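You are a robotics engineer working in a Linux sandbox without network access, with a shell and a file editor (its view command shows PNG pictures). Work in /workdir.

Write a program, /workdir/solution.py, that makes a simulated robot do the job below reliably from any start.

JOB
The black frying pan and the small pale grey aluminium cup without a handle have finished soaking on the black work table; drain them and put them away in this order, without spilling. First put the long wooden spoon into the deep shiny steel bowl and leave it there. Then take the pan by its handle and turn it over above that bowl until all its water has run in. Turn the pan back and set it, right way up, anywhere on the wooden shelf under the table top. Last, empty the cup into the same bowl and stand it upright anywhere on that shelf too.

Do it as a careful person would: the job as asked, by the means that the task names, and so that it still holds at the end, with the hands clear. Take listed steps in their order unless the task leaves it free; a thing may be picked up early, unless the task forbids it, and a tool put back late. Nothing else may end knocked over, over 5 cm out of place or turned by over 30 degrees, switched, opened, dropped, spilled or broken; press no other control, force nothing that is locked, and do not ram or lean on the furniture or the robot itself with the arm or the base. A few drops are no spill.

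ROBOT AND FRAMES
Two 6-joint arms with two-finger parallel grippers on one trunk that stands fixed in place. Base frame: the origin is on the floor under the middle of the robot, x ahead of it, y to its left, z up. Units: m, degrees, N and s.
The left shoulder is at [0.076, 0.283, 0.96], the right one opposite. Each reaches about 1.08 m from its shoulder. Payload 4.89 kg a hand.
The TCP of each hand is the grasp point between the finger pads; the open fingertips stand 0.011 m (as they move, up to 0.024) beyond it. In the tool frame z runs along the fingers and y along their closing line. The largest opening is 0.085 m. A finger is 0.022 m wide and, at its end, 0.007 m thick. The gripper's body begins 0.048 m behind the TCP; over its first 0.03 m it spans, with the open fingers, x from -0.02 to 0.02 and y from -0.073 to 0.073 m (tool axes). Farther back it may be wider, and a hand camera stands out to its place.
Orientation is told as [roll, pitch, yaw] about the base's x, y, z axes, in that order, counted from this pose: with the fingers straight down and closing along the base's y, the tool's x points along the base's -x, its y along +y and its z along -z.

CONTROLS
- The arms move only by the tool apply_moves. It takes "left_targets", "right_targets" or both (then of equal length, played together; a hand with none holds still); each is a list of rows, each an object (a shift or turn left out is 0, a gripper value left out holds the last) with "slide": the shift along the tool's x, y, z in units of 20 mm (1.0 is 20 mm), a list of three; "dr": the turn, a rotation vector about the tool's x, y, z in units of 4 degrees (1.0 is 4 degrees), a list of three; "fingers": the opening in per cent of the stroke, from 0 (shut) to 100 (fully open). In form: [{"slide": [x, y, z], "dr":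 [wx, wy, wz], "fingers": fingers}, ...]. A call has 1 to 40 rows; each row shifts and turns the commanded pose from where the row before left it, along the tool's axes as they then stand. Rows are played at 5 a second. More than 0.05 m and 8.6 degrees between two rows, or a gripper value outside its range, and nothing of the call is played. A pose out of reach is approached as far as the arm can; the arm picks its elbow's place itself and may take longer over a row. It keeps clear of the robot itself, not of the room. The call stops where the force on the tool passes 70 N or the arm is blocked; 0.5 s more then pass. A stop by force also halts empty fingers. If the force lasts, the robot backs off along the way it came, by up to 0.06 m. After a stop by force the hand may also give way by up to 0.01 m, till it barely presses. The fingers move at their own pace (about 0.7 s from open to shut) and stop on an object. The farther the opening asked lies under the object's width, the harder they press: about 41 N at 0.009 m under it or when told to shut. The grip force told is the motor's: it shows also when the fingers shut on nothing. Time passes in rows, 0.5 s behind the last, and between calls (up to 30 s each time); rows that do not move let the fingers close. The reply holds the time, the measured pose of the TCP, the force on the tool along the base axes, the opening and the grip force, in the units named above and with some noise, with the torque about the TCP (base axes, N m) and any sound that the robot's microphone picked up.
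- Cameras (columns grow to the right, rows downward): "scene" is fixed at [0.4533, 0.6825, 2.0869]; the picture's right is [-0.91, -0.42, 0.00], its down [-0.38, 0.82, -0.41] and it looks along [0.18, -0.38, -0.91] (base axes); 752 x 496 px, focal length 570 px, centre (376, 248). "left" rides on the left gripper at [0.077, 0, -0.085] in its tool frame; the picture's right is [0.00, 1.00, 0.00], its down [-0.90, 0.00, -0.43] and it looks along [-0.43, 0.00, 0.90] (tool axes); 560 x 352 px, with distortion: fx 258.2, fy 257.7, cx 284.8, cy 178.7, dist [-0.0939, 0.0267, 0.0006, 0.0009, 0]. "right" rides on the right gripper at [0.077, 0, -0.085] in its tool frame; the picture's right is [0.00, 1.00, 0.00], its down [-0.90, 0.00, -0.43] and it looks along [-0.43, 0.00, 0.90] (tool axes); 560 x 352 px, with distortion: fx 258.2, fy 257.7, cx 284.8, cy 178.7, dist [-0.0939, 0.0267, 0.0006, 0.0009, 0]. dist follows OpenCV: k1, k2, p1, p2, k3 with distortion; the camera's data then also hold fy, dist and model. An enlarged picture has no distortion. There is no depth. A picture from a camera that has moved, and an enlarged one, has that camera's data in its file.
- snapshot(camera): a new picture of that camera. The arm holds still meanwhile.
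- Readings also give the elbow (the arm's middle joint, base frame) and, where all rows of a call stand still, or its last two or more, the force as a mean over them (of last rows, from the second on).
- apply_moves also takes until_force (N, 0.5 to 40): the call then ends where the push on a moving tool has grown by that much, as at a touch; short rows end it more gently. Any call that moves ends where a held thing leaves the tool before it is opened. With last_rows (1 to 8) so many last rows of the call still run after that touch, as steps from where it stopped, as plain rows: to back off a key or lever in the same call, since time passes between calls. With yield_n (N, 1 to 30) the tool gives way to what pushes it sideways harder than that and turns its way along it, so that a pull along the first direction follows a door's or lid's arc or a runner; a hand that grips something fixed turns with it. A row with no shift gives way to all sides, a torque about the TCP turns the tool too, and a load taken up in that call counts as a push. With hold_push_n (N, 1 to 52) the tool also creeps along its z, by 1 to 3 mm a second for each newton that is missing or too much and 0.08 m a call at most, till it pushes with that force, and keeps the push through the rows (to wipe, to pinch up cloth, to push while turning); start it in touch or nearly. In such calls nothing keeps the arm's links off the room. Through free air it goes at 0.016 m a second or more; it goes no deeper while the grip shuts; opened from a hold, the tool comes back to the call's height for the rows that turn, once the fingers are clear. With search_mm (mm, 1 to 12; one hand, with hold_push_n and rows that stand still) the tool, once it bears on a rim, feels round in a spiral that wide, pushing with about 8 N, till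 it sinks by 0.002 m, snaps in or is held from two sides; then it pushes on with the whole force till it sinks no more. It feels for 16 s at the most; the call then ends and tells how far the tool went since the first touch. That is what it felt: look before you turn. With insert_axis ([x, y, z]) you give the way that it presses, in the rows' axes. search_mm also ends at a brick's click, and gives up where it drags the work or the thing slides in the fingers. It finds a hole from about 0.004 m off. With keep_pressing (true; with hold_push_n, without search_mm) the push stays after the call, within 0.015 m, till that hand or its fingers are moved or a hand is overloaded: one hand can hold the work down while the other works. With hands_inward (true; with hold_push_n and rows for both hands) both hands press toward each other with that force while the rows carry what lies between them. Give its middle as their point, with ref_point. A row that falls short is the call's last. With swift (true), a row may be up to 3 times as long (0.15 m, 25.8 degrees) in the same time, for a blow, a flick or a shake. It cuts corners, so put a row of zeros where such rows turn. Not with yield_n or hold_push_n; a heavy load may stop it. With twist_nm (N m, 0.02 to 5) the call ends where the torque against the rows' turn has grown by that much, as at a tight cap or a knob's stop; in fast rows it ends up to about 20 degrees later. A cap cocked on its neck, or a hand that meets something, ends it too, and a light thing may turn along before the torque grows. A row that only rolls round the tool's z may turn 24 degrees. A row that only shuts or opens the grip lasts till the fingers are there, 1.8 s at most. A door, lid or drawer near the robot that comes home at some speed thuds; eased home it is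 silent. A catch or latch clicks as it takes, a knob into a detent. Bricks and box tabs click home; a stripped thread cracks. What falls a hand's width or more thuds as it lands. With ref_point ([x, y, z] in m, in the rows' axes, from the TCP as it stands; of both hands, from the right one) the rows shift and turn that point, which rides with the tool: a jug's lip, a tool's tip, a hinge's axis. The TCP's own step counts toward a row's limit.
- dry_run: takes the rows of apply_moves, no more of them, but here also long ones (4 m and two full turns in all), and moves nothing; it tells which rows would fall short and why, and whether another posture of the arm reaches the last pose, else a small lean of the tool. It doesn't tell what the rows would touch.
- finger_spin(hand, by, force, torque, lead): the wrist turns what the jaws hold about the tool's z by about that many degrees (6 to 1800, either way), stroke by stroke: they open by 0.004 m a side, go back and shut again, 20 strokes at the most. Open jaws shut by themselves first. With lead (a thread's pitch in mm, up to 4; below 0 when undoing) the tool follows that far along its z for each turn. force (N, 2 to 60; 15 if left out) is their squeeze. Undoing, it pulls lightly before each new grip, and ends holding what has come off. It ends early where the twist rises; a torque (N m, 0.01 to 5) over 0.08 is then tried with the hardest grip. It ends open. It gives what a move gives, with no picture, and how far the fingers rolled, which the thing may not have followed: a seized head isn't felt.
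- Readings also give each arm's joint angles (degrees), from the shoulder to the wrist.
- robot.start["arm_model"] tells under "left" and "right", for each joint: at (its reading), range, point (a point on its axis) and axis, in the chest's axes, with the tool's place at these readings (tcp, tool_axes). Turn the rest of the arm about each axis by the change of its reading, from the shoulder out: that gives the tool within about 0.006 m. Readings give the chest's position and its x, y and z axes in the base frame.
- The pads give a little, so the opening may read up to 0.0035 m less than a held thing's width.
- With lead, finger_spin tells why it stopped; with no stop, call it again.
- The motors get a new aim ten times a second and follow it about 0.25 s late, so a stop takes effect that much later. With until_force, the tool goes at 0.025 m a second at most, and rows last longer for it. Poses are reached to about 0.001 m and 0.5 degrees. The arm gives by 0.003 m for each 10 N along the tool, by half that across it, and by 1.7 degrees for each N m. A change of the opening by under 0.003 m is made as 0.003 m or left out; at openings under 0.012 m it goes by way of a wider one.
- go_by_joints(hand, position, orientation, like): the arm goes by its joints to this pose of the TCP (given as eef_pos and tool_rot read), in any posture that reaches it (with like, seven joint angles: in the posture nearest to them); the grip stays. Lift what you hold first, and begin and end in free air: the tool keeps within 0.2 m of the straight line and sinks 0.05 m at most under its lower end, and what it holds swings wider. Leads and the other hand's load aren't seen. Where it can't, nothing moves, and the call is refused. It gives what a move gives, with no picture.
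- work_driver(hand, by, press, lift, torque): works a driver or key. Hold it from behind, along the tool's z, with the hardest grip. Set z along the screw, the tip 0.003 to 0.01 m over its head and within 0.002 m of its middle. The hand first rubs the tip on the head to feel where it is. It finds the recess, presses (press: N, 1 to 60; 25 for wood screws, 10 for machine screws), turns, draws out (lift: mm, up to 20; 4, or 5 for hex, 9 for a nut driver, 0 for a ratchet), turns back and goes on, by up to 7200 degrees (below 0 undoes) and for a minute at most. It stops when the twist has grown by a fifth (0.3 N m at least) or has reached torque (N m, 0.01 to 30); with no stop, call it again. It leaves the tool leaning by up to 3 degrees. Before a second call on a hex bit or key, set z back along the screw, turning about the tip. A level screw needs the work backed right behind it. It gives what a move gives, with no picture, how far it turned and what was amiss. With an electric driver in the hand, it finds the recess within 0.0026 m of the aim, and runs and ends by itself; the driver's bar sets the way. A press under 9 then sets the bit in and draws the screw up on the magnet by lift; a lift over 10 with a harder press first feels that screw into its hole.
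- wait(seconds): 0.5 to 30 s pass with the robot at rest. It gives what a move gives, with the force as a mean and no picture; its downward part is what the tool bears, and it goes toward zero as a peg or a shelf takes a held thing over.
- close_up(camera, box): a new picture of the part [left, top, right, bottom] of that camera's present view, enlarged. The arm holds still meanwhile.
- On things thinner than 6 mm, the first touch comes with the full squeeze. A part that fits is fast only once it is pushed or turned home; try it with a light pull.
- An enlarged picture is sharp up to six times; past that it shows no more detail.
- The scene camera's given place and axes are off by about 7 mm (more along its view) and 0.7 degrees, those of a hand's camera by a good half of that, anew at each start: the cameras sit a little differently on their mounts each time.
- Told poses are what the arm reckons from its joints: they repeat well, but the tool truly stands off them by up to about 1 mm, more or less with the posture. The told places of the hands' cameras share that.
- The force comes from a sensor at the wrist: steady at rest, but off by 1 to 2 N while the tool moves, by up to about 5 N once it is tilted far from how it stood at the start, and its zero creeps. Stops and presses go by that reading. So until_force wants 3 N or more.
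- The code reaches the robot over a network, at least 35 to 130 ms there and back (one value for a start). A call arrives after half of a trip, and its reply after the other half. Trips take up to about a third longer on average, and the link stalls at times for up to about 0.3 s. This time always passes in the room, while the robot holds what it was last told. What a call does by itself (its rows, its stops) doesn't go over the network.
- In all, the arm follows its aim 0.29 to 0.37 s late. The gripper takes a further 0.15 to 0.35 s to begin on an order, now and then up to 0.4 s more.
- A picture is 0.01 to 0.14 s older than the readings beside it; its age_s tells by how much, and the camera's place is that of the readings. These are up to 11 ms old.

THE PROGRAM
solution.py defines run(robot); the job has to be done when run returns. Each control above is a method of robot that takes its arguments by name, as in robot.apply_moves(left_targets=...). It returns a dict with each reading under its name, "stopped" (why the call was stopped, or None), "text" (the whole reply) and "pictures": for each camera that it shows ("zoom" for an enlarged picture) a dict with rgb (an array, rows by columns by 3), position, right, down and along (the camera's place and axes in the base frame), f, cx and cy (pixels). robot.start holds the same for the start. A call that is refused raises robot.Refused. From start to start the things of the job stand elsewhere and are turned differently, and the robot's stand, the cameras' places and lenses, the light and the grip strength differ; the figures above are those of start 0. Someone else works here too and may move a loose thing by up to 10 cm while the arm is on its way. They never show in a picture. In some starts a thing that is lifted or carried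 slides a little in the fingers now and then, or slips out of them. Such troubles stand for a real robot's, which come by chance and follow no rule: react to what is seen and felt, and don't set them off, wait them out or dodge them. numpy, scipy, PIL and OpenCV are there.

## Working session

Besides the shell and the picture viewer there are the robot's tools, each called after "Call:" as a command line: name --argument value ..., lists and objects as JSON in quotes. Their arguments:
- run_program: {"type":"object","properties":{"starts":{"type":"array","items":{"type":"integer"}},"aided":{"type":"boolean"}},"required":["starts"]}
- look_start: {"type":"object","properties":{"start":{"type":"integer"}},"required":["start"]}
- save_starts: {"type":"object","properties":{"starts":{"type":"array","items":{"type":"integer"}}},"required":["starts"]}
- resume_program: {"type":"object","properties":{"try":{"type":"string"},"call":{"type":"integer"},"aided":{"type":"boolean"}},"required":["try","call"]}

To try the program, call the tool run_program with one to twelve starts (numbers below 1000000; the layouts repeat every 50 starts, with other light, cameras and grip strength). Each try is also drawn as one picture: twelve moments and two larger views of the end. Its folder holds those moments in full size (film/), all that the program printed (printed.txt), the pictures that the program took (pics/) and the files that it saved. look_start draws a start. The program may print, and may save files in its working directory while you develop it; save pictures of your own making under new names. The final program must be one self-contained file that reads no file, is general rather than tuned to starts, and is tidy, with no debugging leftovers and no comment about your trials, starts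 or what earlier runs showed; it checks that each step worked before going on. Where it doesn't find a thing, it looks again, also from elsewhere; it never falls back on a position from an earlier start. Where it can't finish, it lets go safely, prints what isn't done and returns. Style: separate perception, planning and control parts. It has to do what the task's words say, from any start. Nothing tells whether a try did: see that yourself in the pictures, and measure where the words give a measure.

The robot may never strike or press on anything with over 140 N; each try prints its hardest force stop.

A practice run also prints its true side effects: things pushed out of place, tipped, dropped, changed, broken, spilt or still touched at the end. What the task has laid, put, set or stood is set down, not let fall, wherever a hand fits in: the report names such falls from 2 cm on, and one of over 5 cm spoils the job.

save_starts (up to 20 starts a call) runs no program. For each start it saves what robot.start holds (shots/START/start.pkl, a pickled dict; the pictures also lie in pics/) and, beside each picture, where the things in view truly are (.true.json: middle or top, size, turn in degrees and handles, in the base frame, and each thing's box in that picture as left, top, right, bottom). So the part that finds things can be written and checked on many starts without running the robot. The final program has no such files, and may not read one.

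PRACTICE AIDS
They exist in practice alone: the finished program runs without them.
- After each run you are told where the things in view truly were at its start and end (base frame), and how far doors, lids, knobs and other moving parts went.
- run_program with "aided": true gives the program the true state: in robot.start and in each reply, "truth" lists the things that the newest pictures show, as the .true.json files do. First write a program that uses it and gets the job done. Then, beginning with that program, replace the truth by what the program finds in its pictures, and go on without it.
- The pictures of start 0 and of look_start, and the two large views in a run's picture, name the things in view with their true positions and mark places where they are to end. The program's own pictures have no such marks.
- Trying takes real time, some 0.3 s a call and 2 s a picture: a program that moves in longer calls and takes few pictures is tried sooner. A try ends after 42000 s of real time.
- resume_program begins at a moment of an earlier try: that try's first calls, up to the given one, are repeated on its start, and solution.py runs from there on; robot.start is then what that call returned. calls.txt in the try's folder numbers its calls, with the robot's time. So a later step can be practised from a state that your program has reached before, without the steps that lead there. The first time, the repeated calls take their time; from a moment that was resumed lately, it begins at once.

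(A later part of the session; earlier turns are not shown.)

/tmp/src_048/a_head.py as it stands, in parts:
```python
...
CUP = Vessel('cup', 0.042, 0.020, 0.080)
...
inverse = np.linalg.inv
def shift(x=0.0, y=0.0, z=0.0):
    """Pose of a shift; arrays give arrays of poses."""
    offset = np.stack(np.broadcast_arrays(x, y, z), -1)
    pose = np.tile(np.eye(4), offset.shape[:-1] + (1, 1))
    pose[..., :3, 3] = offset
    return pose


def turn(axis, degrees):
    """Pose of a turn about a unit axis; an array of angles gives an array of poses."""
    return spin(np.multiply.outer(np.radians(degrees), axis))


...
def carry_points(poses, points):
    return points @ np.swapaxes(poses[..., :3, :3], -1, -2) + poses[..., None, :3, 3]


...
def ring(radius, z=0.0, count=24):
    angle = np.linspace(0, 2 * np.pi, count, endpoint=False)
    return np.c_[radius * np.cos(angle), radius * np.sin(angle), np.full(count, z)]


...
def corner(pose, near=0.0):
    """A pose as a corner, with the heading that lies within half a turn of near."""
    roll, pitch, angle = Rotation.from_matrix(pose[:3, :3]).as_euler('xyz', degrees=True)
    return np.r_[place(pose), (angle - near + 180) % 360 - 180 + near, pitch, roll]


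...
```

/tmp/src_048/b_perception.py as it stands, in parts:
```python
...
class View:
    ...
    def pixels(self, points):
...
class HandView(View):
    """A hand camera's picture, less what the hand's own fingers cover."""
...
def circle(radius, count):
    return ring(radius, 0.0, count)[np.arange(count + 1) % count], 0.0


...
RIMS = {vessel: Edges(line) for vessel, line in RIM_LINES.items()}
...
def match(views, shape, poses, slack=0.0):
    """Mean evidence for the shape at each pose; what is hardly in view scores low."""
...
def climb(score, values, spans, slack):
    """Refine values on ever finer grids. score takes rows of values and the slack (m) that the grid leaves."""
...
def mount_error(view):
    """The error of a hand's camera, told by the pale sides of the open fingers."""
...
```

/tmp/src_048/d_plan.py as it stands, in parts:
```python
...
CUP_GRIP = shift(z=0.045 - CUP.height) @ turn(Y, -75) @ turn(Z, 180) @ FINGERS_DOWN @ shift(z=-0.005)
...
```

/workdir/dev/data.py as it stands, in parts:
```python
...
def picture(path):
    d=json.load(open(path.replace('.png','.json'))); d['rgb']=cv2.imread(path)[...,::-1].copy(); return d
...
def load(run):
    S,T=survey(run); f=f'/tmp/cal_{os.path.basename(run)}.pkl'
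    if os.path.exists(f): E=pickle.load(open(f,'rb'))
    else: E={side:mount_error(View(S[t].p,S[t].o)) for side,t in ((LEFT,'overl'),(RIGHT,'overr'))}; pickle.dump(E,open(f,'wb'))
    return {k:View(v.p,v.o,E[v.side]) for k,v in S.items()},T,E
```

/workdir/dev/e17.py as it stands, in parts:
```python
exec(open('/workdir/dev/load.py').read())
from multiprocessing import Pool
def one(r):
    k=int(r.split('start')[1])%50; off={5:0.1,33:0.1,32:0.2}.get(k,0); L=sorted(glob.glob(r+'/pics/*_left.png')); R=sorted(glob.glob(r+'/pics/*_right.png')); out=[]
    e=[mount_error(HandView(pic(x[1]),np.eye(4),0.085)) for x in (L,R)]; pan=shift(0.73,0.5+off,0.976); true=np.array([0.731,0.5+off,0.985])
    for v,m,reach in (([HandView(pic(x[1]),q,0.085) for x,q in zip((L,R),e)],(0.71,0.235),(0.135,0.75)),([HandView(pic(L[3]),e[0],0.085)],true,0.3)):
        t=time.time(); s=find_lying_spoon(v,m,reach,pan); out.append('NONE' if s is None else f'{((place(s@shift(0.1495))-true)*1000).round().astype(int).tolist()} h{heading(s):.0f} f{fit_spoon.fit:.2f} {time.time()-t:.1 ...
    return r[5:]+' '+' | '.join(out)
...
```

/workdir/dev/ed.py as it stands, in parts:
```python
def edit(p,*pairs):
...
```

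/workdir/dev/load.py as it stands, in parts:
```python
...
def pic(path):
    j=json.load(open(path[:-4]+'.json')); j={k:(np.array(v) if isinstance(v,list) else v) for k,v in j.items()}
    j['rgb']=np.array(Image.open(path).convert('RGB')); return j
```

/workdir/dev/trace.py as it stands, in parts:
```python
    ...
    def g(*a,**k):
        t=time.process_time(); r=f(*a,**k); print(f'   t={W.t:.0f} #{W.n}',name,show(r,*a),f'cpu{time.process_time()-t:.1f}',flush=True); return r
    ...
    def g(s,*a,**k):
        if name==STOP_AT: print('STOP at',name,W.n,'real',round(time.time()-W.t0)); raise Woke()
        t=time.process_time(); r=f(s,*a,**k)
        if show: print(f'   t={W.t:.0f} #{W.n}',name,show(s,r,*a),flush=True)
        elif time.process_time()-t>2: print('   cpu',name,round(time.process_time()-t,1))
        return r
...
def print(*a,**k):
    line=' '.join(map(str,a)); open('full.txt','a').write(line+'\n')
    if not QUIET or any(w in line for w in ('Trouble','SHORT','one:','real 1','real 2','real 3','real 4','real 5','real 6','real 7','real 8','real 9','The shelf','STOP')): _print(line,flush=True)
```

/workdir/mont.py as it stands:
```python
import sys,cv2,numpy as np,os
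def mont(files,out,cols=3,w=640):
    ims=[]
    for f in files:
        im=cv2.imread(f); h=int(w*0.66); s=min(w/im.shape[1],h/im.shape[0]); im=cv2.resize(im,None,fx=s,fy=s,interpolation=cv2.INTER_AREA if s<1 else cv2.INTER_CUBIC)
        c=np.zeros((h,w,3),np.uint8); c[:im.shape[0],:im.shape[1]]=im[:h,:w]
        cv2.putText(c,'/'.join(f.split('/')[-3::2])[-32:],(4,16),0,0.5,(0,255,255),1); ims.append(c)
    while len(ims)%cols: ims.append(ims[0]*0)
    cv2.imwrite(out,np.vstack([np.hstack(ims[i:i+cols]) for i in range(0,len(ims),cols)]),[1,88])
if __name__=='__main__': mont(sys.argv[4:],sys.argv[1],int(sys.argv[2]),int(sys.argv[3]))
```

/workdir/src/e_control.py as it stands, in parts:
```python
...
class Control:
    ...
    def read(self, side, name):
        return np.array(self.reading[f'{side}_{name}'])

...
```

```bash
cd /workdir; cat src/b_perception.py
```

```text
# ================================================================================================
# Perception: the known shape of a thing is laid over the pictures and moved till it fits best
# ================================================================================================
def blurred(image, sigma):
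    return cv2.GaussianBlur(image, (0, 0), sigma)


def edge_map(rgb):
    """Strength of edges and thin lines relative to their surroundings, with their direction as a doubled angle."""
    gy, gx = np.gradient(blurred(np.log(rgb.mean(2) + 15), 0.7))
    (gxy, gxx), gyy = np.gradient(2 * gx), np.gradient(2 * gy, axis=0)
    energy = gx ** 2 + gy ** 2 + gxx ** 2 + gyy ** 2 + 2 * gxy ** 2
    directed = np.dstack([gx ** 2 - gy ** 2 + gxx ** 2 - gyy ** 2, 2 * (gx * gy + gxy * (gxx + gyy))])
    return directed / (energy + blurred(energy, 5) + 1e-4)[..., None]


def tints(rgb):
    """Warmth (red over blue) and hue (0 is red, 1 yellow) of colours, whatever their brightness."""
    red, green, blue = np.moveaxis(np.log(blurred(rgb, 0.6) + 8), 2, 0)
    return red - blue, (green - blue) / np.maximum(red - blue, 0.05)


def wood_map(rgb):
    """How much the colour is that of wood, from 0 to 1."""
    warmth, hue = tints(rgb)
    return np.clip((warmth - 0.15) / 0.35, 0, 1) * np.clip((0.3 - np.abs(hue - 0.57)) / 0.12, 0, 1)


def look_up(image, pixels):
    return cv2.remap(image, pixels, None, cv2.INTER_LINEAR)


def level_grid(xs, ys, z):
    return np.dstack(np.broadcast_arrays(xs[:, None], ys, z))


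def told_camera(picture):
    camera = shift(*picture['position'])
    camera[:3, :3] = np.transpose([picture[name] for name in ('right', 'down', 'along')])
    return camera


class View:
    """A picture in which points of the room can be looked up. The error is the camera's pose in its told frame."""

    def __init__(self, picture, error=np.eye(4)):
        self.picture, self.maps = picture, {}
        self.rgb = picture['rgb'].astype(np.float32)
        camera = told_camera(picture) @ error
        self.axes, self.eye = camera[:3, :3].T, place(camera)
        self.free = np.pad(np.ones(np.subtract(self.rgb.shape[:2], 4), np.float32), 2)

    def pixels(self, points):
        local = ((points - self.eye) @ self.axes.T).astype(np.float32)
        depth = np.maximum(local[..., 2], 0.4 * np.linalg.norm(local, axis=-1))
        x, y = local[..., 0] / depth, local[..., 1] / depth
        k1, k2, p1, p2, k3 = self.picture.get('dist', [0] * 5)
        r2 = x * x + y * y
        gain = 1 + r2 * (k1 + r2 * (k2 + r2 * k3))
        u = self.picture['f'] * (x * gain + 2 * p1 * x * y + p2 * (r2 + 2 * x * x))
        v = self.picture.get('fy', self.picture['f']) * (y * gain + 2 * p2 * x * y + p1 * (r2 + 2 * y * y))
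        pixels = np.stack([u + self.picture['cx'], v + self.picture['cy']], -1)
        return np.where(local[..., 2:] > 0, pixels, -1).astype(np.float32)

    def hide(self, points):
        """Leave out the part of the picture that a body with these corners covers."""
        pixels = self.pixels(points)
        if np.all(pixels != -1):
            cv2.fillConvexPoly(self.free, cv2.convexHull(pixels.astype(np.int32)), 0)

    def hide_spheres(self, middles, radii, target):
        """Leave out what those of the spheres cover that are nearer than the target."""
        distances = np.linalg.norm(middles - self.eye, axis=1)
        for pixel, radius, distance in zip(self.pixels(middles), radii, distances):
            if np.all(pixel != -1) and 2 * radius < distance < np.linalg.norm(target - self.eye):
                cv2.circle(self.free, pixel.astype(int).tolist(), int(self.picture['f'] * radius / distance), 0, -1)

    def map(self, kind, blur):
        blur = round(2 * np.clip(blur, 0.5, 10)) / 2
        if (kind, blur) not in self.maps:
            self.maps[kind, blur] = blurred(kind(self.rgb), blur)
        return self.maps[kind, blur]

    def scale(self, points):
        """Pixels to the metre at these points."""
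        return self.picture['f'] / np.linalg.norm(np.reshape(points, (-1, 3))[::7].mean(0) - self.eye)


class HandView(View):
    """A hand camera's picture, less what the hand's own fingers cover."""

    def __init__(self, picture, error, opening):
        super().__init__(picture, error)
        self.tool = told_camera(picture) @ inverse(CAMERA)
        gap, tip = opening / 2, 0.024 - 0.013 * (opening / STROKE) ** 2
        finger = list(product((-0.013, 0.013), (gap - 0.003, gap + 0.011), (tip - 0.045, tip + 0.003)))
        linkage = [*product((-0.016, 0.016), (gap, gap + 0.025), (tip - 0.04,)),
                   *product((-0.02, 0.02), (0.01, 0.075), (-0.06,))]
        for part, side in product((finger, linkage), (1, -1)):
            self.hide(carry_points(self.tool, np.array(part) * (1, side, 1)))


class Edges:
    """A shape of short pieces of edge, from lines given as (points, radii). A radius marks one side of a round rod."""

    def __init__(self, *lines):
        self.ends = np.vstack([points[1:] for points, _ in lines])
        self.middles = np.vstack([(points[1:] + points[:-1]) / 2 for points, _ in lines])
        self.radii = np.concatenate([np.broadcast_to(radii, len(points) - 1) for points, radii in lines])[:, None]

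    def evidence(self, view, poses, slack):
        """For each pose and piece: how well the picture agrees, and whether it shows that place."""
        points = carry_points(poses, self.middles)
        along = carry_points(poses, self.ends) - points
        if self.radii.any():
            points += self.radii * unit(np.cross(along, points - view.eye))
        pixels = view.pixels(points)
        du, dv = np.moveaxis(view.pixels(points + 0.2 * along) - pixels, -1, 0)
        edges = look_up(view.map(edge_map, slack * view.scale(points)), pixels)
        agreement = (edges[..., 0] * (dv * dv - du * du) - edges[..., 1] * 2 * du * dv) / (du * du + dv * dv + 1e-9)
        return agreement, look_up(view.free, pixels)


class Wood:
    """A long wooden shape, from its half widths along its x: wood lies just inside its outline, and none outside."""

    def __init__(self, half_widths, length):
        self.points = np.array([(x, side * y) for x, y in half_widths for side in (1, -1)] + [(0, 0), (length, 0)] * 2)
        self.outward = np.array([(0, side) for _ in half_widths for side in (1, -1)] + [(-1, 0), (1, 0)] * 2)

    def evidence(self, view, poses, slack):
        origins, along = place(poses)[:, None], poses[:, None, :3, 0]
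        across, scale = unit(np.cross(along, origins - view.eye)), view.scale(place(poses @ shift(SPOON_LENGTH / 2)))
        inner, outer = (view.pixels(origins + along * part[:, :1] + across * part[:, 1:]) for part in (
            self.points - 0.003 * self.outward, self.points + max(0.003, 2.5 / scale) * self.outward))
        wood = view.map(wood_map, max(slack, 0.0015) * scale)
        return look_up(wood, inner) - look_up(wood, outer), look_up(view.free, inner)


def circle(radius, count):
    return ring(radius, 0.0, count)[np.arange(count + 1) % count], 0.0


def segment(start, end, count):
    return np.linspace(start, end, count + 1), 0.0


def handle_lines():
    """Both sides of the pan's handle, and the step from its bright neck to its black grip."""
    reaches = np.r_[np.linspace(0.144, 0.165, 5), np.linspace(0.175, 0.305, 14)]
    axis = np.array([handle_point(reach) for reach in reaches])
    radii = np.interp(reaches[1:], (0.165, 0.175, 0.26), (0.0095, 0.012, 0.015))
    return (axis, radii), (axis, -radii), segment(axis[4] + (0, -0.008, 0.006), axis[4] + (0, 0.008, 0.006), 4)


RIM_LINES = {PAN: circle(PAN.radius, 72), BOWL: circle(BOWL.radius - 0.0015, 64), CUP: circle(CUP.radius - 0.0005, 48)}
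RIMS = {vessel: Edges(line) for vessel, line in RIM_LINES.items()}
HANDLE, WHOLE_PAN = Edges(*handle_lines()), Edges(RIM_LINES[PAN], *handle_lines())
SPOON = Wood([(x, 0.024 * np.sqrt(1 - (x / 0.0425 - 1) ** 2)) for x in np.linspace(0.007, 0.078, 8)]
             + [(x, SPOON_RADIUS) for x in np.linspace(0.1, SPOON_LENGTH - 0.007, 12)], SPOON_LENGTH)
LEAST_FIT = {PAN: 0.17, BOWL: 0.23, CUP: 0.3, HANDLE: 0.12, SPOON: 0.3}
# A thing counts as moved when it lies this far from where it was, and it must fit this much better to be taken so.
MOVED, DOUBT = 0.015, 0.06


def match(views, shape, poses, slack=0.0):
    """Mean evidence for the shape at each pose; what is hardly in view scores low."""
    scores = []
    for chunk in np.array_split(poses, len(poses) // 4000 + 1):
        agreement, seen = np.swapaxes([shape.evidence(view, chunk, slack) for view in views], 0, 1)
        scores.append((agreement * seen).sum((0, 2)) / (seen.sum((0, 2)) + 0.3 * seen.shape[2]))
    return np.concatenate(scores)


def climb(score, values, spans, slack):
    """Refine values on ever finer grids. score takes rows of values and the slack (m) that the grid leaves."""
    grid = np.array(list(product((0, -1, 1), repeat=len(values)))) * spans
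    for scale in 0.65 ** np.arange(8):
        for _ in range(3):
            options = values + grid * scale
            choice = score(options, slack * scale).argmax()
            values = options[choice]
            if choice == 0:
                break
    return values, score(values[None], 0.0)[0]


def peaks(options, scores, apart, count):
    """The best few options that lie apart from each other."""
    scores = scores.copy()
    for _ in range(count):
        if np.isfinite(scores.max()):
            option = options[scores.argmax()]
            scores[np.linalg.norm(options[:, :2] - option[:2], axis=1) < apart] = -np.inf
            yield option


def mount_error(view):
    """The error of a hand's camera, told by the pale sides of the open fingers."""
    lines = []
    for side in (1, -1):
        corners = [(0.011, side * (STROKE / 2 + y), z)
                   for y, z in ((0.0014, 0.008), (0.0065, 0.008), (0.0065, -0.0265), (0.0014, -0.0265))]
        lines += [segment(corners[k - 1], corners[k], 3 if k % 2 else 7) for k in range(4)]
    fingers = Edges(*lines)

    def score(errors, slack):
        return fingers.evidence(view, view.tool @ shift(*-errors.T), slack)[0].mean(1)
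    errors = np.array(list(product(*(np.arange(-most, most + 1) * 0.001 for most in (10, 10, 14)))))
    error, fit = climb(score, errors[score(errors, 0.0005).argmax()], 0.0006, 0.0004)
    return inverse(CAMERA) @ shift(*error * (fit > 0.3)) @ CAMERA


def aim_error(view, places):
    """The error of the scene camera, told by the vessels whose places the hands' cameras have measured."""
    camera = told_camera(view.picture)

    def errors(values):
        return spin(np.radians(values[:, :3])) @ shift(z=values[:, 3])

    def score(values, slack):
        changes = camera @ inverse(errors(values)) @ inverse(camera)
        fits = [match([view], shape, changes @ places[vessel], slack) for vessel, shape in {**RIMS, PAN: WHOLE_PAN}.items()]
        return np.mean(fits, axis=0) - values ** 2 @ (0.003, 0.003, 0.005, 20)
    angles = np.arange(-2.1, 2.11, 0.15)
    options = np.array(list(product(angles, angles, (-0.8, 0, 0.8), (0,))))
    values, fit = climb(score, options[score(options, 0.0025).argmax()], (0.1, 0.1, 0.3, 0.008), 0.002)
    aim_error.fit = fit, values
    return errors(values[None])[0]


def find_table_edge(view):
    """Where the black table begins, seen from before and above it."""
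    xs = view.eye[0] + np.arange(-0.05, 0.3, 0.001)
    pixels = view.pixels(level_grid(xs, view.eye[1] + np.linspace(-0.3, 0.3, 120), TABLE_TOP - TABLE_THICKNESS))
    profile = np.median(np.log(look_up(view.rgb, pixels).mean(2) + 15), axis=1)
    fall = np.convolve(profile, np.r_[[-1] * 8, [1] * 8] / 8, 'valid') + np.array(
        [np.median(profile[:k + 8]) - np.median(profile[k + 8:]) for k in range(len(xs) - 15)])
    return xs[fall.argmax() + 8] if fall.max() > 0.5 else None


@dataclass(frozen=True)
class Shelf:
    front: float
    right: float
    left: float
    taken: list      # the near right and far left corners of each thing that stands on it


def find_shelf(view):
    """The bare wood under the table, seen from before and above it."""
    xs, ys = view.eye[0] + np.arange(0.15, 0.7, 0.005), view.eye[1] + np.arange(-0.8, 0.8, 0.005)
    pixels = view.pixels(level_grid(xs, ys, SHELF_TOP))
    rgb = blurred(look_up(view.rgb, pixels), 1)
    (warmth, hue), wooden = tints(rgb), wood_map(rgb) > 0.5
    if wooden.mean() < 0.08:
        return None
    bare = (warmth > np.median(warmth[wooden]) - 0.18) & (np.abs(hue - np.median(hue[wooden])) < 0.13)
    bare = cv2.medianBlur(bare.astype(np.uint8), 5) > 0
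    first = np.argmax(bare.sum(1) > 0.6 * bare.sum(1).max())
    _, parts, stats, _ = cv2.connectedComponentsWithStats(bare[first + 2:first + 12].astype(np.uint8))
    columns = np.flatnonzero((parts == 1 + stats[1:, cv2.CC_STAT_AREA].argmax()).mean(0) > 0.7)[2:-2]
    if len(columns) < 80:
        return None
    blocked = (~bare & (look_up(view.free, pixels) > 0.5))[first + 4:, columns]
    _, _, stats, _ = cv2.connectedComponentsWithStats(blocked.astype(np.uint8))
    taken = [((xs[first + 4 + top], ys[columns[left]]), (2.0, ys[columns[left + width - 1]]))
             for left, top, width, _, area in stats[1:] if area > 30 and width > 3]
    lower_edge = (view.eye[2] - SHELF_TOP + SHELF_THICKNESS) / (view.eye[2] - SHELF_TOP)
    return Shelf(view.eye[0] + (xs[first] - view.eye[0]) * lower_edge, ys[columns[0]], ys[columns[-1]], taken)


def looks_white(views, vessel, pose):
    inside = carry_points(pose, np.vstack([ring(vessel.radius * part, 0.0, 12) for part in (0.3, 0.6, 0.85)]))[None]
    for view in views:
        pixels = view.pixels(inside)
        tones = look_up(view.rgb, pixels).mean(2)[look_up(view.free, pixels) > 0.9]
        if len(tones) > 12 and np.median(tones) > 0.8 * np.percentile(view.rgb.mean(2), 90):
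            return True
    return False


def spots_near(middle, reach):
    """A level grid round a place: a disc, or a rectangle where the reach is given for x and y."""
    offsets = np.array(list(product(*(np.arange(-part, part + 1e-6, 0.005) for part in np.ones(2) * reach))))
    return np.array(middle[:2]) + offsets[np.linalg.norm(offsets, axis=1) <= np.linalg.norm(reach)]


def find_vessel(views, vessel, guess, places, reach=0.125):
    """Pose of an upright vessel at the guess's height, within reach of it and not inside another vessel; or None."""
    def poses(values):
        return shift(values[:, 0], values[:, 1], place(guess)[2]) @ turn(Z, values[:, 2:].sum(1))

    def scorer(shape):
        return lambda values, slack: match(views, shape, poses(values), slack)

    def refined(spot):
        values, fit = climb(scorer(RIMS[vessel]), spot, 0.003, 0.002)
        if vessel is PAN and fit > 0.7 * LEAST_FIT[PAN]:
            turns = np.array([[*values, angle] for angle in range(360)])
            angle = turns[scorer(HANDLE)(turns, 0.002).argmax()]
            values, fit = climb(scorer(WHOLE_PAN), angle, (0.002, 0.002, 0.7), 0.0015)
            fit *= scorer(HANDLE)(values[None], 0.0)[0] > LEAST_FIT[HANDLE]
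        pose = poses(values[None])[0]
        fit *= not (vessel is BOWL and looks_white(views, vessel, pose))
        return fit - DOUBT * (difference(guess, pose)[0] > MOVED), pose
    spots = spots_near(place(guess), reach)
    for other in RIMS.keys() & places.keys() - {vessel}:
        spots = spots[np.linalg.norm(np.insert(spots, 2, place(guess)[2], 1) - place(places[other]), axis=1)
                      > max(other.radius, vessel.radius)]
    fit, pose = max(map(refined, peaks(spots, scorer(RIMS[vessel])(spots, 0.0025), 0.02, 5)), key=lambda entry: entry[0])
    find_vessel.fit = fit
    return pose if fit > LEAST_FIT[vessel] else None


def spoon_poses(values):
    """Poses for rows of (x, y, z of its middle, heading, rise of its shaft)."""
    return shift(*values[:, :3].T) @ turn(Z, values[:, 3]) @ turn(Y, -values[:, 4]) @ shift(-SPOON_LENGTH / 2)


def fit_spoon(views, guesses):
    """The pose near one of these that fits the spoon best, or None. Height and rise change only for good reason."""
    def refined(guess):
        def score(values, slack):
            return match(views, SPOON, spoon_poses(values), slack) - np.abs(values - guess) @ (0, 0, 3, 0, 0.006)
        return climb(score, guess, (0.004, 0.004, 0.004, 2, 2), 0.003)
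    if not len(guesses):
        return None
    guesses = np.c_[place(guesses @ shift(SPOON_LENGTH / 2)), heading(guesses), np.degrees(np.arcsin(guesses[:, 2, 0]))]
    scores = match(views, SPOON, spoon_poses(guesses), 0.003)
    values, fit = max(map(refined, peaks(guesses, scores, 0.015, 3)), key=lambda entry: entry[1])
    fit_spoon.fit = fit
    return spoon_poses(values[None])[0] if fit > LEAST_FIT[SPOON] else None


def find_lying_spoon(views, middle, reach, pan):
    """The spoon across the pan's rim or on the table beside it, with its middle within reach of this place."""
    spots = spots_near(middle, reach)
    on_pan = np.linalg.norm(spots - place(pan)[:2], axis=1) < PAN.radius
    spots = np.c_[spots, TABLE_TOP + 0.008 + PAN.height * on_pan]

    def thin_wood(view):
        return look_up(view.map(wood_map, 0.5) - view.map(wood_map, 0.012 * view.scale(spots)), view.pixels(spots[None]))[0]
    spots = spots[np.max([thin_wood(view) for view in views], axis=0) > 0.2]
    values = np.array([(*spot, angle, 0) for spot in spots for angle in range(0, 360, 4)])
    return fit_spoon(views, spoon_poses(values)) if len(spots) else None


def find_spoon_in_bowl(views, bowl, pan):
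    """The spoon with its head down in the bowl, or None, also where it fits better lying beside the bowl."""
    angles, rises = np.array(list(product(np.arange(0.0, 360, 3), (37, 42, 47)))).T
    spoon = fit_spoon(views, shift(*place(bowl)) @ turn(Z, angles) @ shift(-0.033, 0, 0.012 - BOWL.height) @ turn(Y, -rises))
    if spoon is None:
        return None
    tip, lying = place(spoon) - place(bowl), find_lying_spoon(views, place(bowl), 0.3, pan)
    rivalled = lying is not None and match(views, SPOON, np.array([spoon, lying])).argmax() == 1
    return spoon if np.hypot(*tip[:2]) < 0.07 and tip[2] < -0.04 and not rivalled else None


def cup_grip_now(view, tool, grip):
    """The grip as it is after the cup may have slid or swung between the pads."""
    def poses(values):
        return tool @ shift(values[:, 0], 0, values[:, 1]) @ turn(Y, values[:, 2]) @ inverse(grip)

    def score(values, slack):
        return match([view], RIMS[CUP], poses(values), slack) - np.abs(values) @ (3, 3, 0.003)
    options = np.array(list(product(np.arange(-9, 10) * 0.004, np.arange(-5, 6) * 0.004, np.arange(-12, 13) * 3.0)))
    values, fit = climb(score, options[score(options, 0.002).argmax()], (0.002, 0.002, 1.5), 0.0015)
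    cup_grip_now.fit = fit, values
    return inverse(poses(values[None])[0]) @ tool if fit > 0.25 else grip
```

```bash
cd /workdir; grep -h cup_grip_now runs/04[5-8]_*/full.txt | awk '{print $4,$5,$6,$7,$8}' | sort | head -12; python3 mont.py v/b.jpg 3 600 runs/048_start101/pics/122_left.png runs/048_start101/pics/134_left.png runs/048_start101/pics/139_left.png runs/048_start677/pics/119_left.png runs/048_start677/pics/131_left.png runs/048_start677/pics/136_left.png
```

```text
0.14 [ 26. -3. -23.]
0.17 [ 1. -2. 1.]
0.18 [ 24. 0. -21.]
0.25 [ 7. 3. -7.]
0.27 [15. 4. -7.] cpu0.1
0.28 [-0. -1. 1.] cpu0.1
0.28 [-2. 8. 2.] cpu0.1
0.28 [1. 7. 1.] cpu0.1
0.28 [10. -4. -4.] cpu0.1
0.29 [-0. 3. -0.] cpu0.1
0.30 [ 6. 4. -3.]
0.31 [-4. 2. 1.] cpu0.1
```

View /workdir/v/b.jpg

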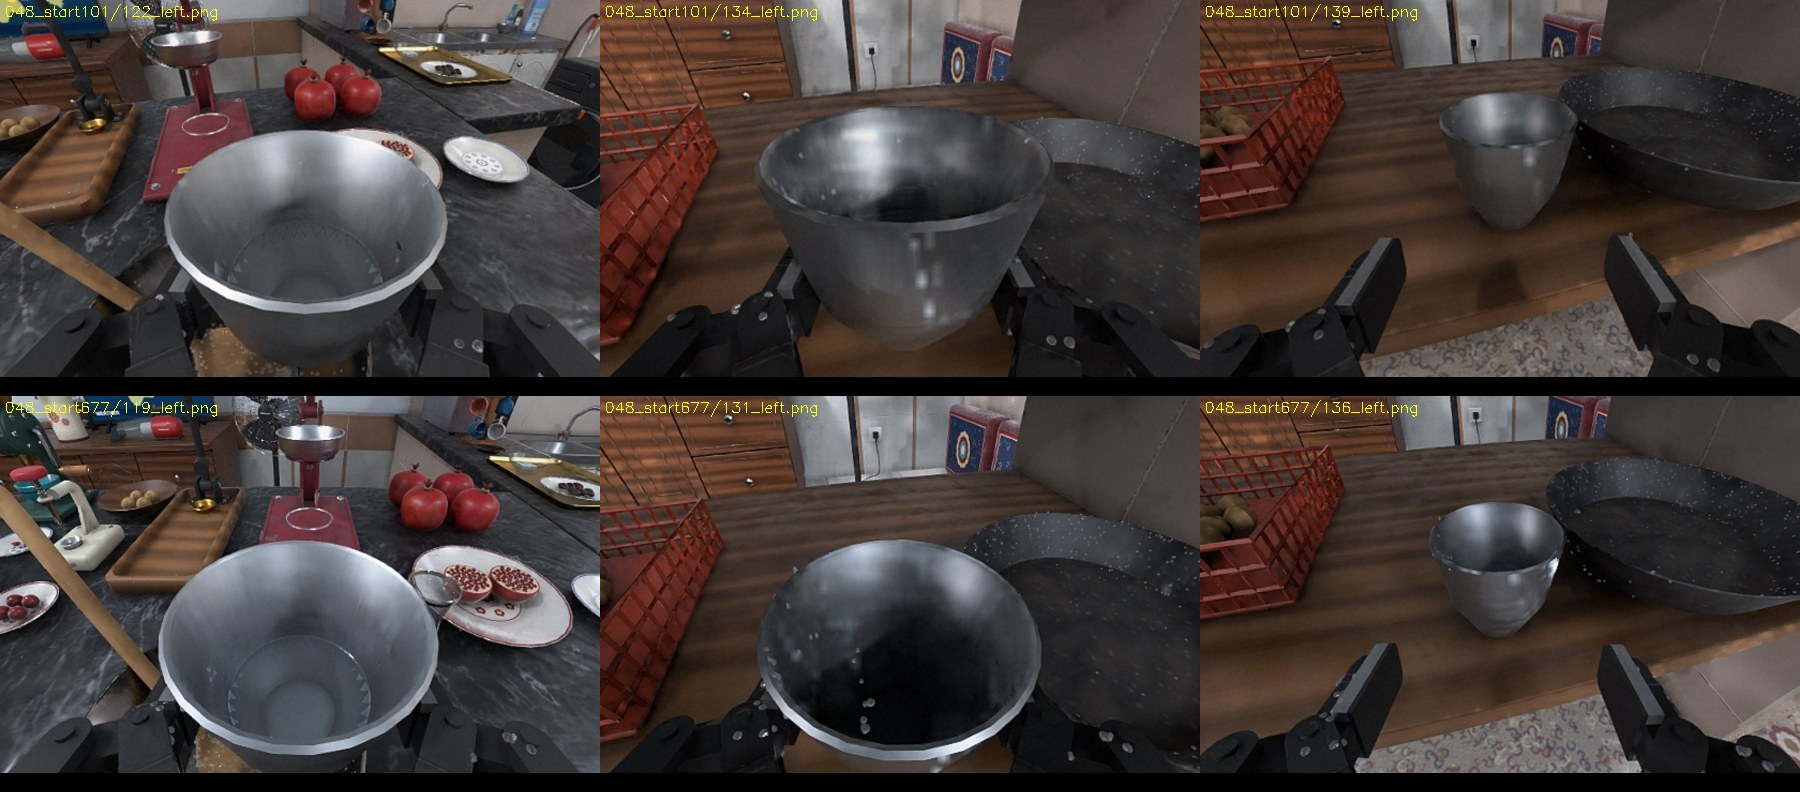

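```bash
cd /workdir; for d in runs/04[78]_*; do python3 - $d <<'E'
import sys,re
L=open(sys.argv[1]+'/full.txt').read().split('drain_and_shelve_pan done')[-1].split('\n')
o=[]
for l in L:
    m=re.search(r'(take|carry|wait|pour) l F.* o([\d.]+) g(\d+)',l)
    if m and float(m[2])>50: o.append(m[2]+(f'(g{m[3]})' if m[1]=='take' else '')+('w' if m[1]=='wait' else ''))
    m=re.search(r'cup_grip_now (.*\])',l)
    if m: o.append('<'+re.sub(r'[\[\]]|\.(?=[ \]])','',m[1])+'>')
print(sys.argv[1][5:],' '.join(o).replace('  ',' '))
E
done
```

```text
047_start16 73.6(g27) 73.6 <0.35 0 -2 3> 73.6 <0.36 1 -2 -2> 73.6 73.6w 73.6 73.6 73.6 <0.39 -1 2 -0> 73.6
047_start32 76.3(g40) 76.3 <0.43 1 -4 0> 76.3 <0.45 0 0 1> 76.3 76.3w 76.3 76.3 76.3 <0.29 -0 3 -0> 76.3
047_start53 75.9(g33) 75.9 <0.49 2 0 1> 75.9 <0.41 -0 -0 -0> 75.9 75.9w 74.7 74.7 73.3 <0.38 3 5 -1> 73.3
047_start60 74.9(g42) 74.9 <0.35 0 3 1> 74.9 <0.34 -1 2 0> 74.9 74.9w 74.9 74.9 74.9 <0.35 -0 3 -1> 74.9
047_start71 73.3(g41) 72.8 <0.48 0 -1 1> 72.8 <0.41 0 2 1> 72.8 70.7w 70.5 70.5 68.9 <0.25 7 3 -7> 68.9
047_start79 75.2(g24) 75.2 <0.44 0 -1 0> 74.1 <0.46 1 1 -0> 74.1 71.4w 70.7 70.7 69.9 <0.28 -0 -1 1> 69.9
048_start101 71.6(g36) 71.6 <0.33 1 1 0> 70.9 <0.32 1 0 -2> 70.9 70.9w 69.9 69.9 66.8 <0.18 24  0 -21> 66.8
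048_start152 73.3(g20) 73.3 <0.44 1 -0 0> 71.5 <0.41 2 -2 -1> 71.5 70.0w 70.0 70.0 67.1 <0.27 15 4 -7> 67.1
048_start204 76.9(g26) 76.9 <0.48 0 -1 0> 76.9 <0.41 -0 -1 0> 76.9 76.9w 76.9 76.9 76.9 <0.37 -0 4 -1> 76.9
048_start255 74.8(g25) 74.8 <0.45 0 1 2> 74.8 <0.42 1 -2 -2> 74.8 74.8w 72.4 72.4 72.4 <0.28 1 7 1> 72.4
048_start308 76.8(g40) 76.8 <0.35 0 -1 0> 76.8 <0.36 -1 -2 -1> 76.8 76.8w 76.8 76.8 76.8 <0.34 -1 2 -0> 76.8
048_start359 72.9(g24) 72.9 <0.39 2 -2 0> 72.9 <0.45 1 0 0> 72.9 72.9w 72.9 72.9 72.9 <0.28 -2 8 2> 72.9
048_start412 75.6(g42) 75.6 <0.41 1 -0 0> 74.9 <0.40 1 -1 0> 74.9 73.1w 71.1 71.1 71.1 <0.17 1 -2 1> 71.1
048_start469 75.5(g42) 75.5 <0.50 1 0 0> 75.5 <0.38 -1 1 1> 75.5 75.5w 75.5 75.5 75.5 <0.42 1 0 0> 75.5
048_start525 72.4(g33) 72.4 <0.34 -1 1 2> 70.8 <0.33 4 -0 -3> 70.8 70.8w 68.4 68.4 67.7 <0.14 26 -3 -23> 67.7
048_start586 73.7(g40) 73.7 <0.48 1 0 0> 73.7 <0.46 0 1 -0> 73.7 73.7w 73.7 73.7 70.6 <0.32 4 1 -5> 70.6
048_start634 75.5(g42) 75.5 <0.38 1 -1 -0> 72.8 <0.35 1 1 0> 72.8 72.8w 72.8 72.8 71.2 <0.36 -0 0 -2> 71.2
048_start677 74.5(g41) 74.5 <0.34 0 1 1> 73.4 <0.41 0 0 -0> 73.4 73.4w 72.4 72.4 72.4 <0.31 0 2 2> 72.4
```

```bash
cd /workdir; cat dev/load.py; cat > dev/x19.py <<'E'
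exec(open('/workdir/dev/load.py').read())
import glob,re
from PIL import Image
tiles=[]
for d in sorted(glob.glob('/workdir/runs/04[78]_*')):
    fs=sorted(glob.glob(d+'/pics/*_left.png')); err=mount_error(HandView(pic(fs[1]),np.eye(4),0.085))
    low=[f for f in fs if pic(f)['position'][2]<0.7 and pic(f)['position'][0]>0.6]
    f=low[0] if '048' in d else low[1]
    v=HandView(pic(f),err,0.072); out=[]
    def poses(values): return v.tool@shift(values[:,0],0,values[:,1])@turn(Y,values[:,2])@inverse(CUP_GRIP)
    options=np.array(list(product(np.arange(-9,10)*0.004,np.arange(-5,6)*0.004,np.arange(-12,13)*3.0)))
    for pen in ((3,3,0.003),(1,1,0.001),(0.3,0.3,0.0003)):
        sc=lambda x,s: match([v],RIMS[CUP],poses(x),s)-np.abs(x)@pen
        x,fit=climb(sc,options[sc(options,0.002).argmax()],(0.002,0.002,1.5),0.0015)
        out.append(f"{match([v],RIMS[CUP],poses(x[None]))[0]:.2f} {(x*[1000,1000,1]).round().astype(int)}".ljust(22))
        if pen[0]==1: keep=x
    print(d[14:].ljust(14),*out)
    im=np.ascontiguousarray(v.picture['rgb']).copy()
    for p in v.pixels(carry_points(poses(keep[None])[0],np.vstack([ring(0.0415,0,40),ring(0.02,-0.08,16)]))): cv2.circle(im,(int(p[0]),int(p[1])),1,(255,0,0),-1)
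    if keep[0]>0.005 or abs(keep[2])>5: cv2.putText(im,d[14:],(110,20),0,0.6,(255,255,0),1); tiles.append(im[:,100:470])
tiles+= [tiles[0]*0]*(-len(tiles)%4)
Image.fromarray(np.vstack([np.hstack(tiles[i:i+4]) for i in range(0,len(tiles),4)])).save('/workdir/v/a.jpg',quality=90)
E
OMP_NUM_THREADS=1 python3 dev/x19.py
```

```text
import json,glob,pickle,sys,os,time
for f in ('a_head','b_perception','c_model','d_plan'): exec(open(f'/workdir/src/{f}.py').read())
from PIL import Image
np.set_printoptions(suppress=True,precision=3,linewidth=220)
def pic(path):
    j=json.load(open(path[:-4]+'.json')); j={k:(np.array(v) if isinstance(v,list) else v) for k,v in j.items()}
    j['rgb']=np.array(Image.open(path).convert('RGB')); return j
047_start16    0.37 [ 0 -1  1]        0.35 [ 28   6 -24]     0.35 [ 29   6 -24]    
047_start32    0.41 [ 0 -4  0]        0.41 [ 0 -4  0]        0.30 [ 26  10 -23]    
047_start53    0.41 [2 0 0]           0.36 [ 32   0 -24]     0.36 [ 32   0 -24]    
047_start60    0.42 [ 0  3 -1]        0.34 [ 27  15 -22]     0.33 [ 28  14 -23]    
047_start71    0.40 [ 9 -2 -7]        0.34 [ 32  -1 -23]     0.34 [ 31  21 -22]    
047_start79    0.33 [ 4 -1  0]        0.31 [ 28   2 -24]     0.31 [ 26  18 -24]    
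048_start101   0.35 [17  1 -9]        0.30 [ 29   1 -22]     0.32 [ 24  17 -23]    
048_start152   0.33 [15  0 -9]        0.31 [ 24  11 -24]     0.31 [ 24  11 -24]    
048_start204   0.42 [-1  1  0]        0.34 [ 29  12 -24]     0.34 [ 32  -4 -24]    
048_start255   0.36 [ 0  0 -1]        0.30 [ 38  -1 -20]     0.30 [ 38  -1 -20]    
048_start308   0.40 [-1 -2  0]        0.35 [ 27  12 -24]     0.35 [ 27  12 -24]    
048_start359   0.41 [1 1 0]           0.33 [ 27  14 -24]     0.33 [ 27  15 -24]    
048_start412   0.30 [ 2 -2  0]        0.30 [ 27  18 -22]     0.30 [ 26  22 -22]    
048_start469   0.40 [0 3 0]           0.34 [ 32   5 -23]     0.35 [ 31   5 -26]    
048_start525   0.33 [12 -4 -9]        0.30 [ 25   1 -23]     0.30 [ 25   1 -23]    
048_start586   0.39 [ 3 -1 -5]        0.32 [ 32   5 -24]     0.32 [ 32   8 -23]    
048_start634   0.43 [ 2  0 -2]        0.43 [ 2  0 -2]        0.27 [ 31   1 -25]    
048_start677   0.40 [1 0 0]           0.32 [ 28  19 -24]     0.32 [ 28  19 -24]    
```

View /workdir/v/a.jpg

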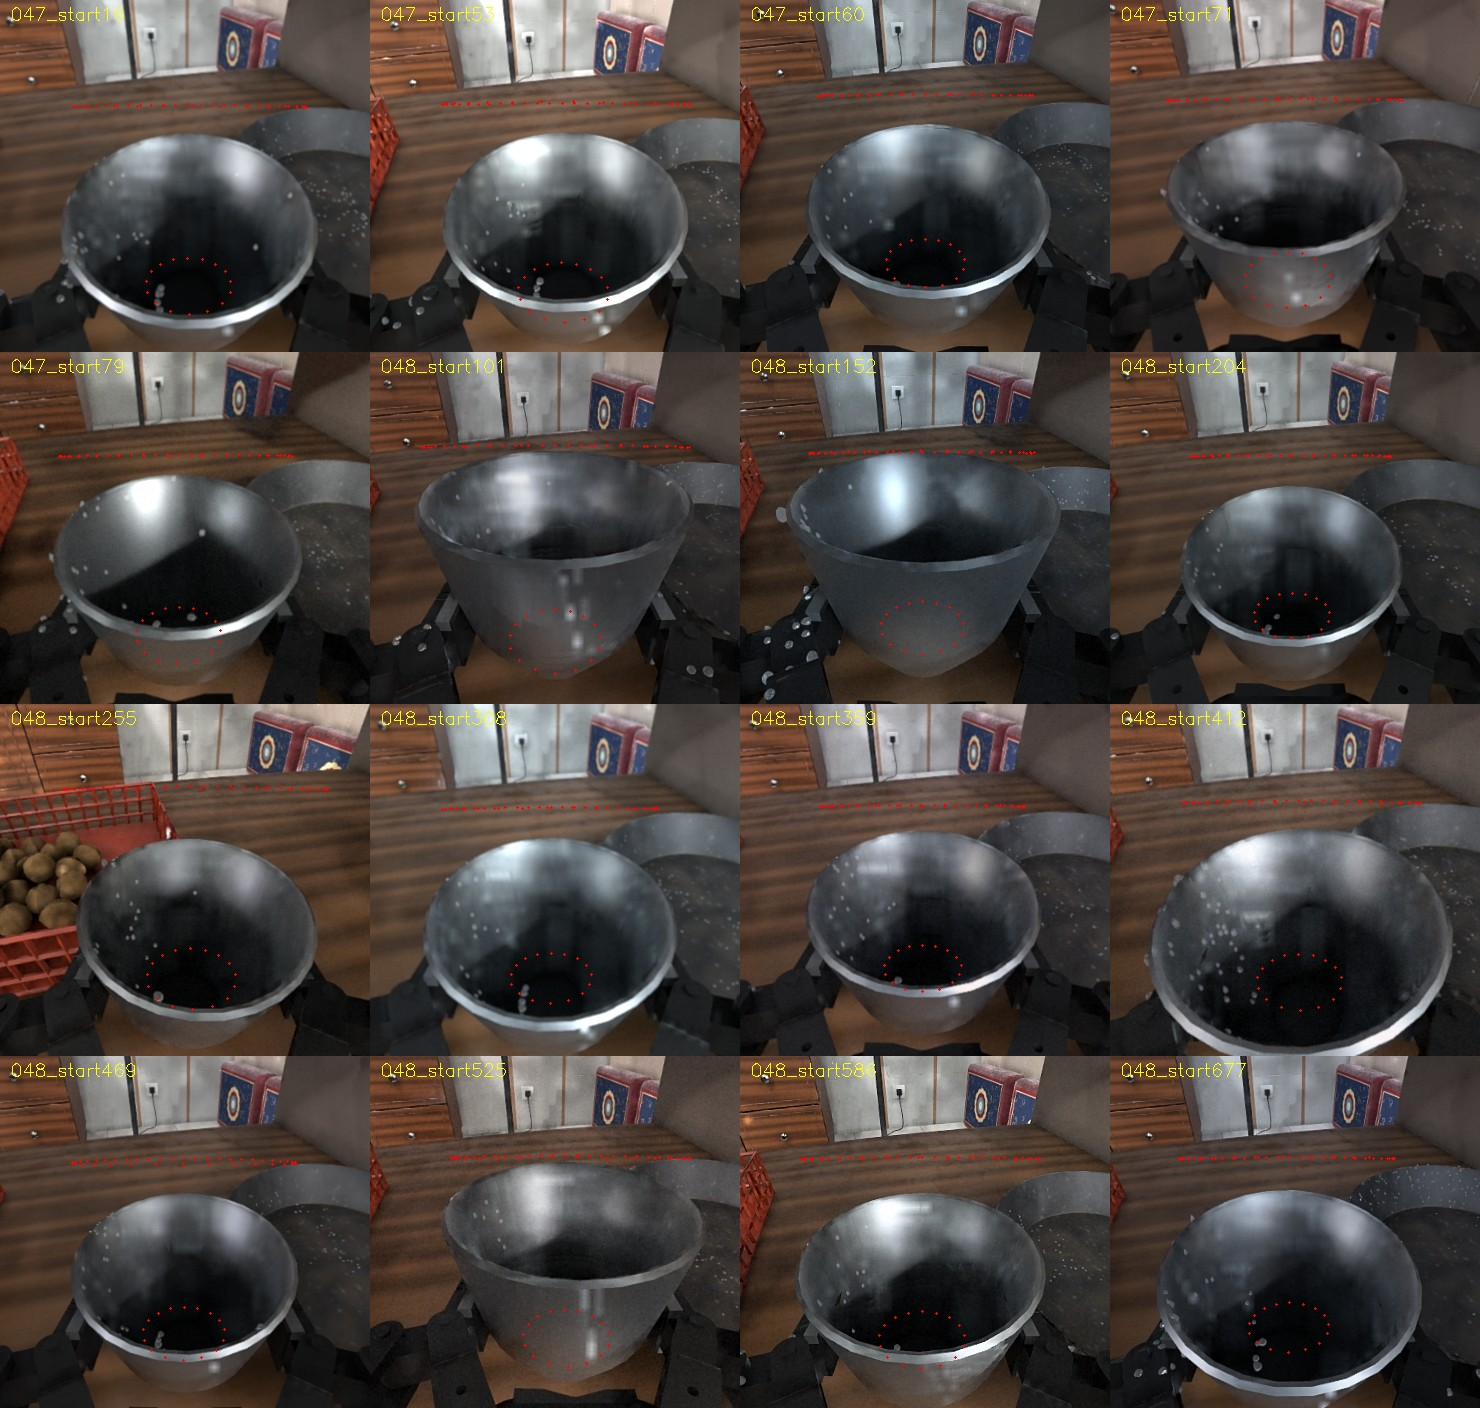

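```bash
cd /workdir; cat > /tmp/e.py <<'E'
exec(open('/workdir/dev/ed.py').read())
edit('/workdir/src/b_perception.py',
 (('def cup_grip_now','if fit > 0.25 else grip'),'''def cup_grip_now(view, tool, grip):
    """The grip as it is after the tapered cup may have slid up or swung between the pads."""
    def poses(values):
        return tool @ shift(values[:, 0], 0, values[:, 1]) @ turn(Y, values[:, 2]) @ inverse(CUP_GRIP)

    def score(values, slack):
        return match([view], RIMS[CUP], poses(values), slack) - np.abs(values) @ (1.5, 3, 0.002)
    options = np.array(list(product(np.arange(-4, 9) * 0.003, np.arange(-4, 5) * 0.003, np.arange(-6, 7) * 2.5)))
    cup = poses(climb(score, options[score(options, 0.0015).argmax()], (0.0015, 0.0015, 1.2), 0.001)[0][None])
    cup_grip_now.fit = match([view], RIMS[CUP], cup)[0], corner(inverse(tool) @ cup[0] @ CUP_GRIP)[[0, 2, 4]]
    return inverse(cup[0]) @ tool if match([view], RIMS[CUP], cup)[0] > 0.22 else grip'''))
E
cat dev/ed.py; python3 /tmp/e.py; tail -16 src/b_perception.py
cat > dev/x19.py <<'E'
exec(open('/workdir/dev/load.py').read())
tiles=[]
for d in sorted(glob.glob('/workdir/runs/04[78]_*')):
    fs=sorted(glob.glob(d+'/pics/*_left.png')); err=mount_error(HandView(pic(fs[1]),np.eye(4),0.085))
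    low=[f for f in fs if pic(f)['position'][2]<0.7 and pic(f)['position'][0]>0.6]
    f=low[0] if '048' in d else low[1]; i=fs.index(f); out=[]
    for f in (fs[i-2:i+1] if '048' in d else [f]):
        v=HandView(pic(f),err,0.072); g=cup_grip_now(v,v.tool,CUP_GRIP); fit,x=cup_grip_now.fit
        out.append(f"{fit:.2f} {(x*[1000,1000,1]).round().astype(int)}".ljust(20))
    print(d[14:].ljust(14),*out)
    im=np.ascontiguousarray(v.picture['rgb']).copy()
    for p in v.pixels(carry_points(v.tool@inverse(g),np.vstack([ring(0.0415,0,40),ring(0.02,-0.08,16)]))): cv2.circle(im,(int(p[0]),int(p[1])),1,(255,0,0),-1)
    if any(k in d for k in('t71','t79','101','152','412','525','586','255')): cv2.putText(im,d[14:],(110,20),0,0.6,(255,255,0),1); tiles.append(im[:,100:470])
Image.fromarray(np.vstack([np.hstack(tiles[i:i+4]) for i in range(0,len(tiles),4)])).save('/workdir/v/a.jpg',quality=90)
E
OMP_NUM_THREADS=1 python3 dev/x19.py
```

```text
def edit(p,*pairs):
    s=open(p).read()
    for a,b in pairs:
        if isinstance(a,tuple):
            i=s.index(a[0]); j=s.index(a[1],i) if a[1] else len(s); s=s[:i]+b+s[j:]
        else:
            assert s.count(a)==1,(p,a,s.count(a)); s=s.replace(a,b)
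    open(p,'w').write(s)
    return spoon if np.hypot(*tip[:2]) < 0.07 and tip[2] < -0.04 and not rivalled else None


def cup_grip_now(view, tool, grip):
    """The grip as it is after the tapered cup may have slid up or swung between the pads."""
    def poses(values):
        return tool @ shift(values[:, 0], 0, values[:, 1]) @ turn(Y, values[:, 2]) @ inverse(CUP_GRIP)

    def score(values, slack):
        return match([view], RIMS[CUP], poses(values), slack) - np.abs(values) @ (1.5, 3, 0.002)
    options = np.array(list(product(np.arange(-4, 9) * 0.003, np.arange(-4, 5) * 0.003, np.arange(-6, 7) * 2.5)))
    cup = poses(climb(score, options[score(options, 0.0015).argmax()], (0.0015, 0.0015, 1.2), 0.001)[0][None])
    cup_grip_now.fit = match([view], RIMS[CUP], cup)[0], corner(inverse(tool) @ cup[0] @ CUP_GRIP)[[0, 2, 4]]
    return inverse(cup[0]) @ tool if match([view], RIMS[CUP], cup)[0] > 0.22 else gripif fit > 0.25 else grip

Traceback (most recent call last):
  File "/workdir/dev/x19.py", line 1, in <module>
    exec(open('/workdir/dev/load.py').read())
    ~~~~^^^^^^^^^^^^^^^^^^^^^^^^^^^^^^^^^^^^^
  File "<string>", line 2, in <module>
  File "<string>", line 370
    return inverse(cup[0]) @ tool if match([view], RIMS[CUP], cup)[0] > 0.22 else gripif fit > 0.25 else grip
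                                                                                         ^^^
SyntaxError: invalid syntax
```

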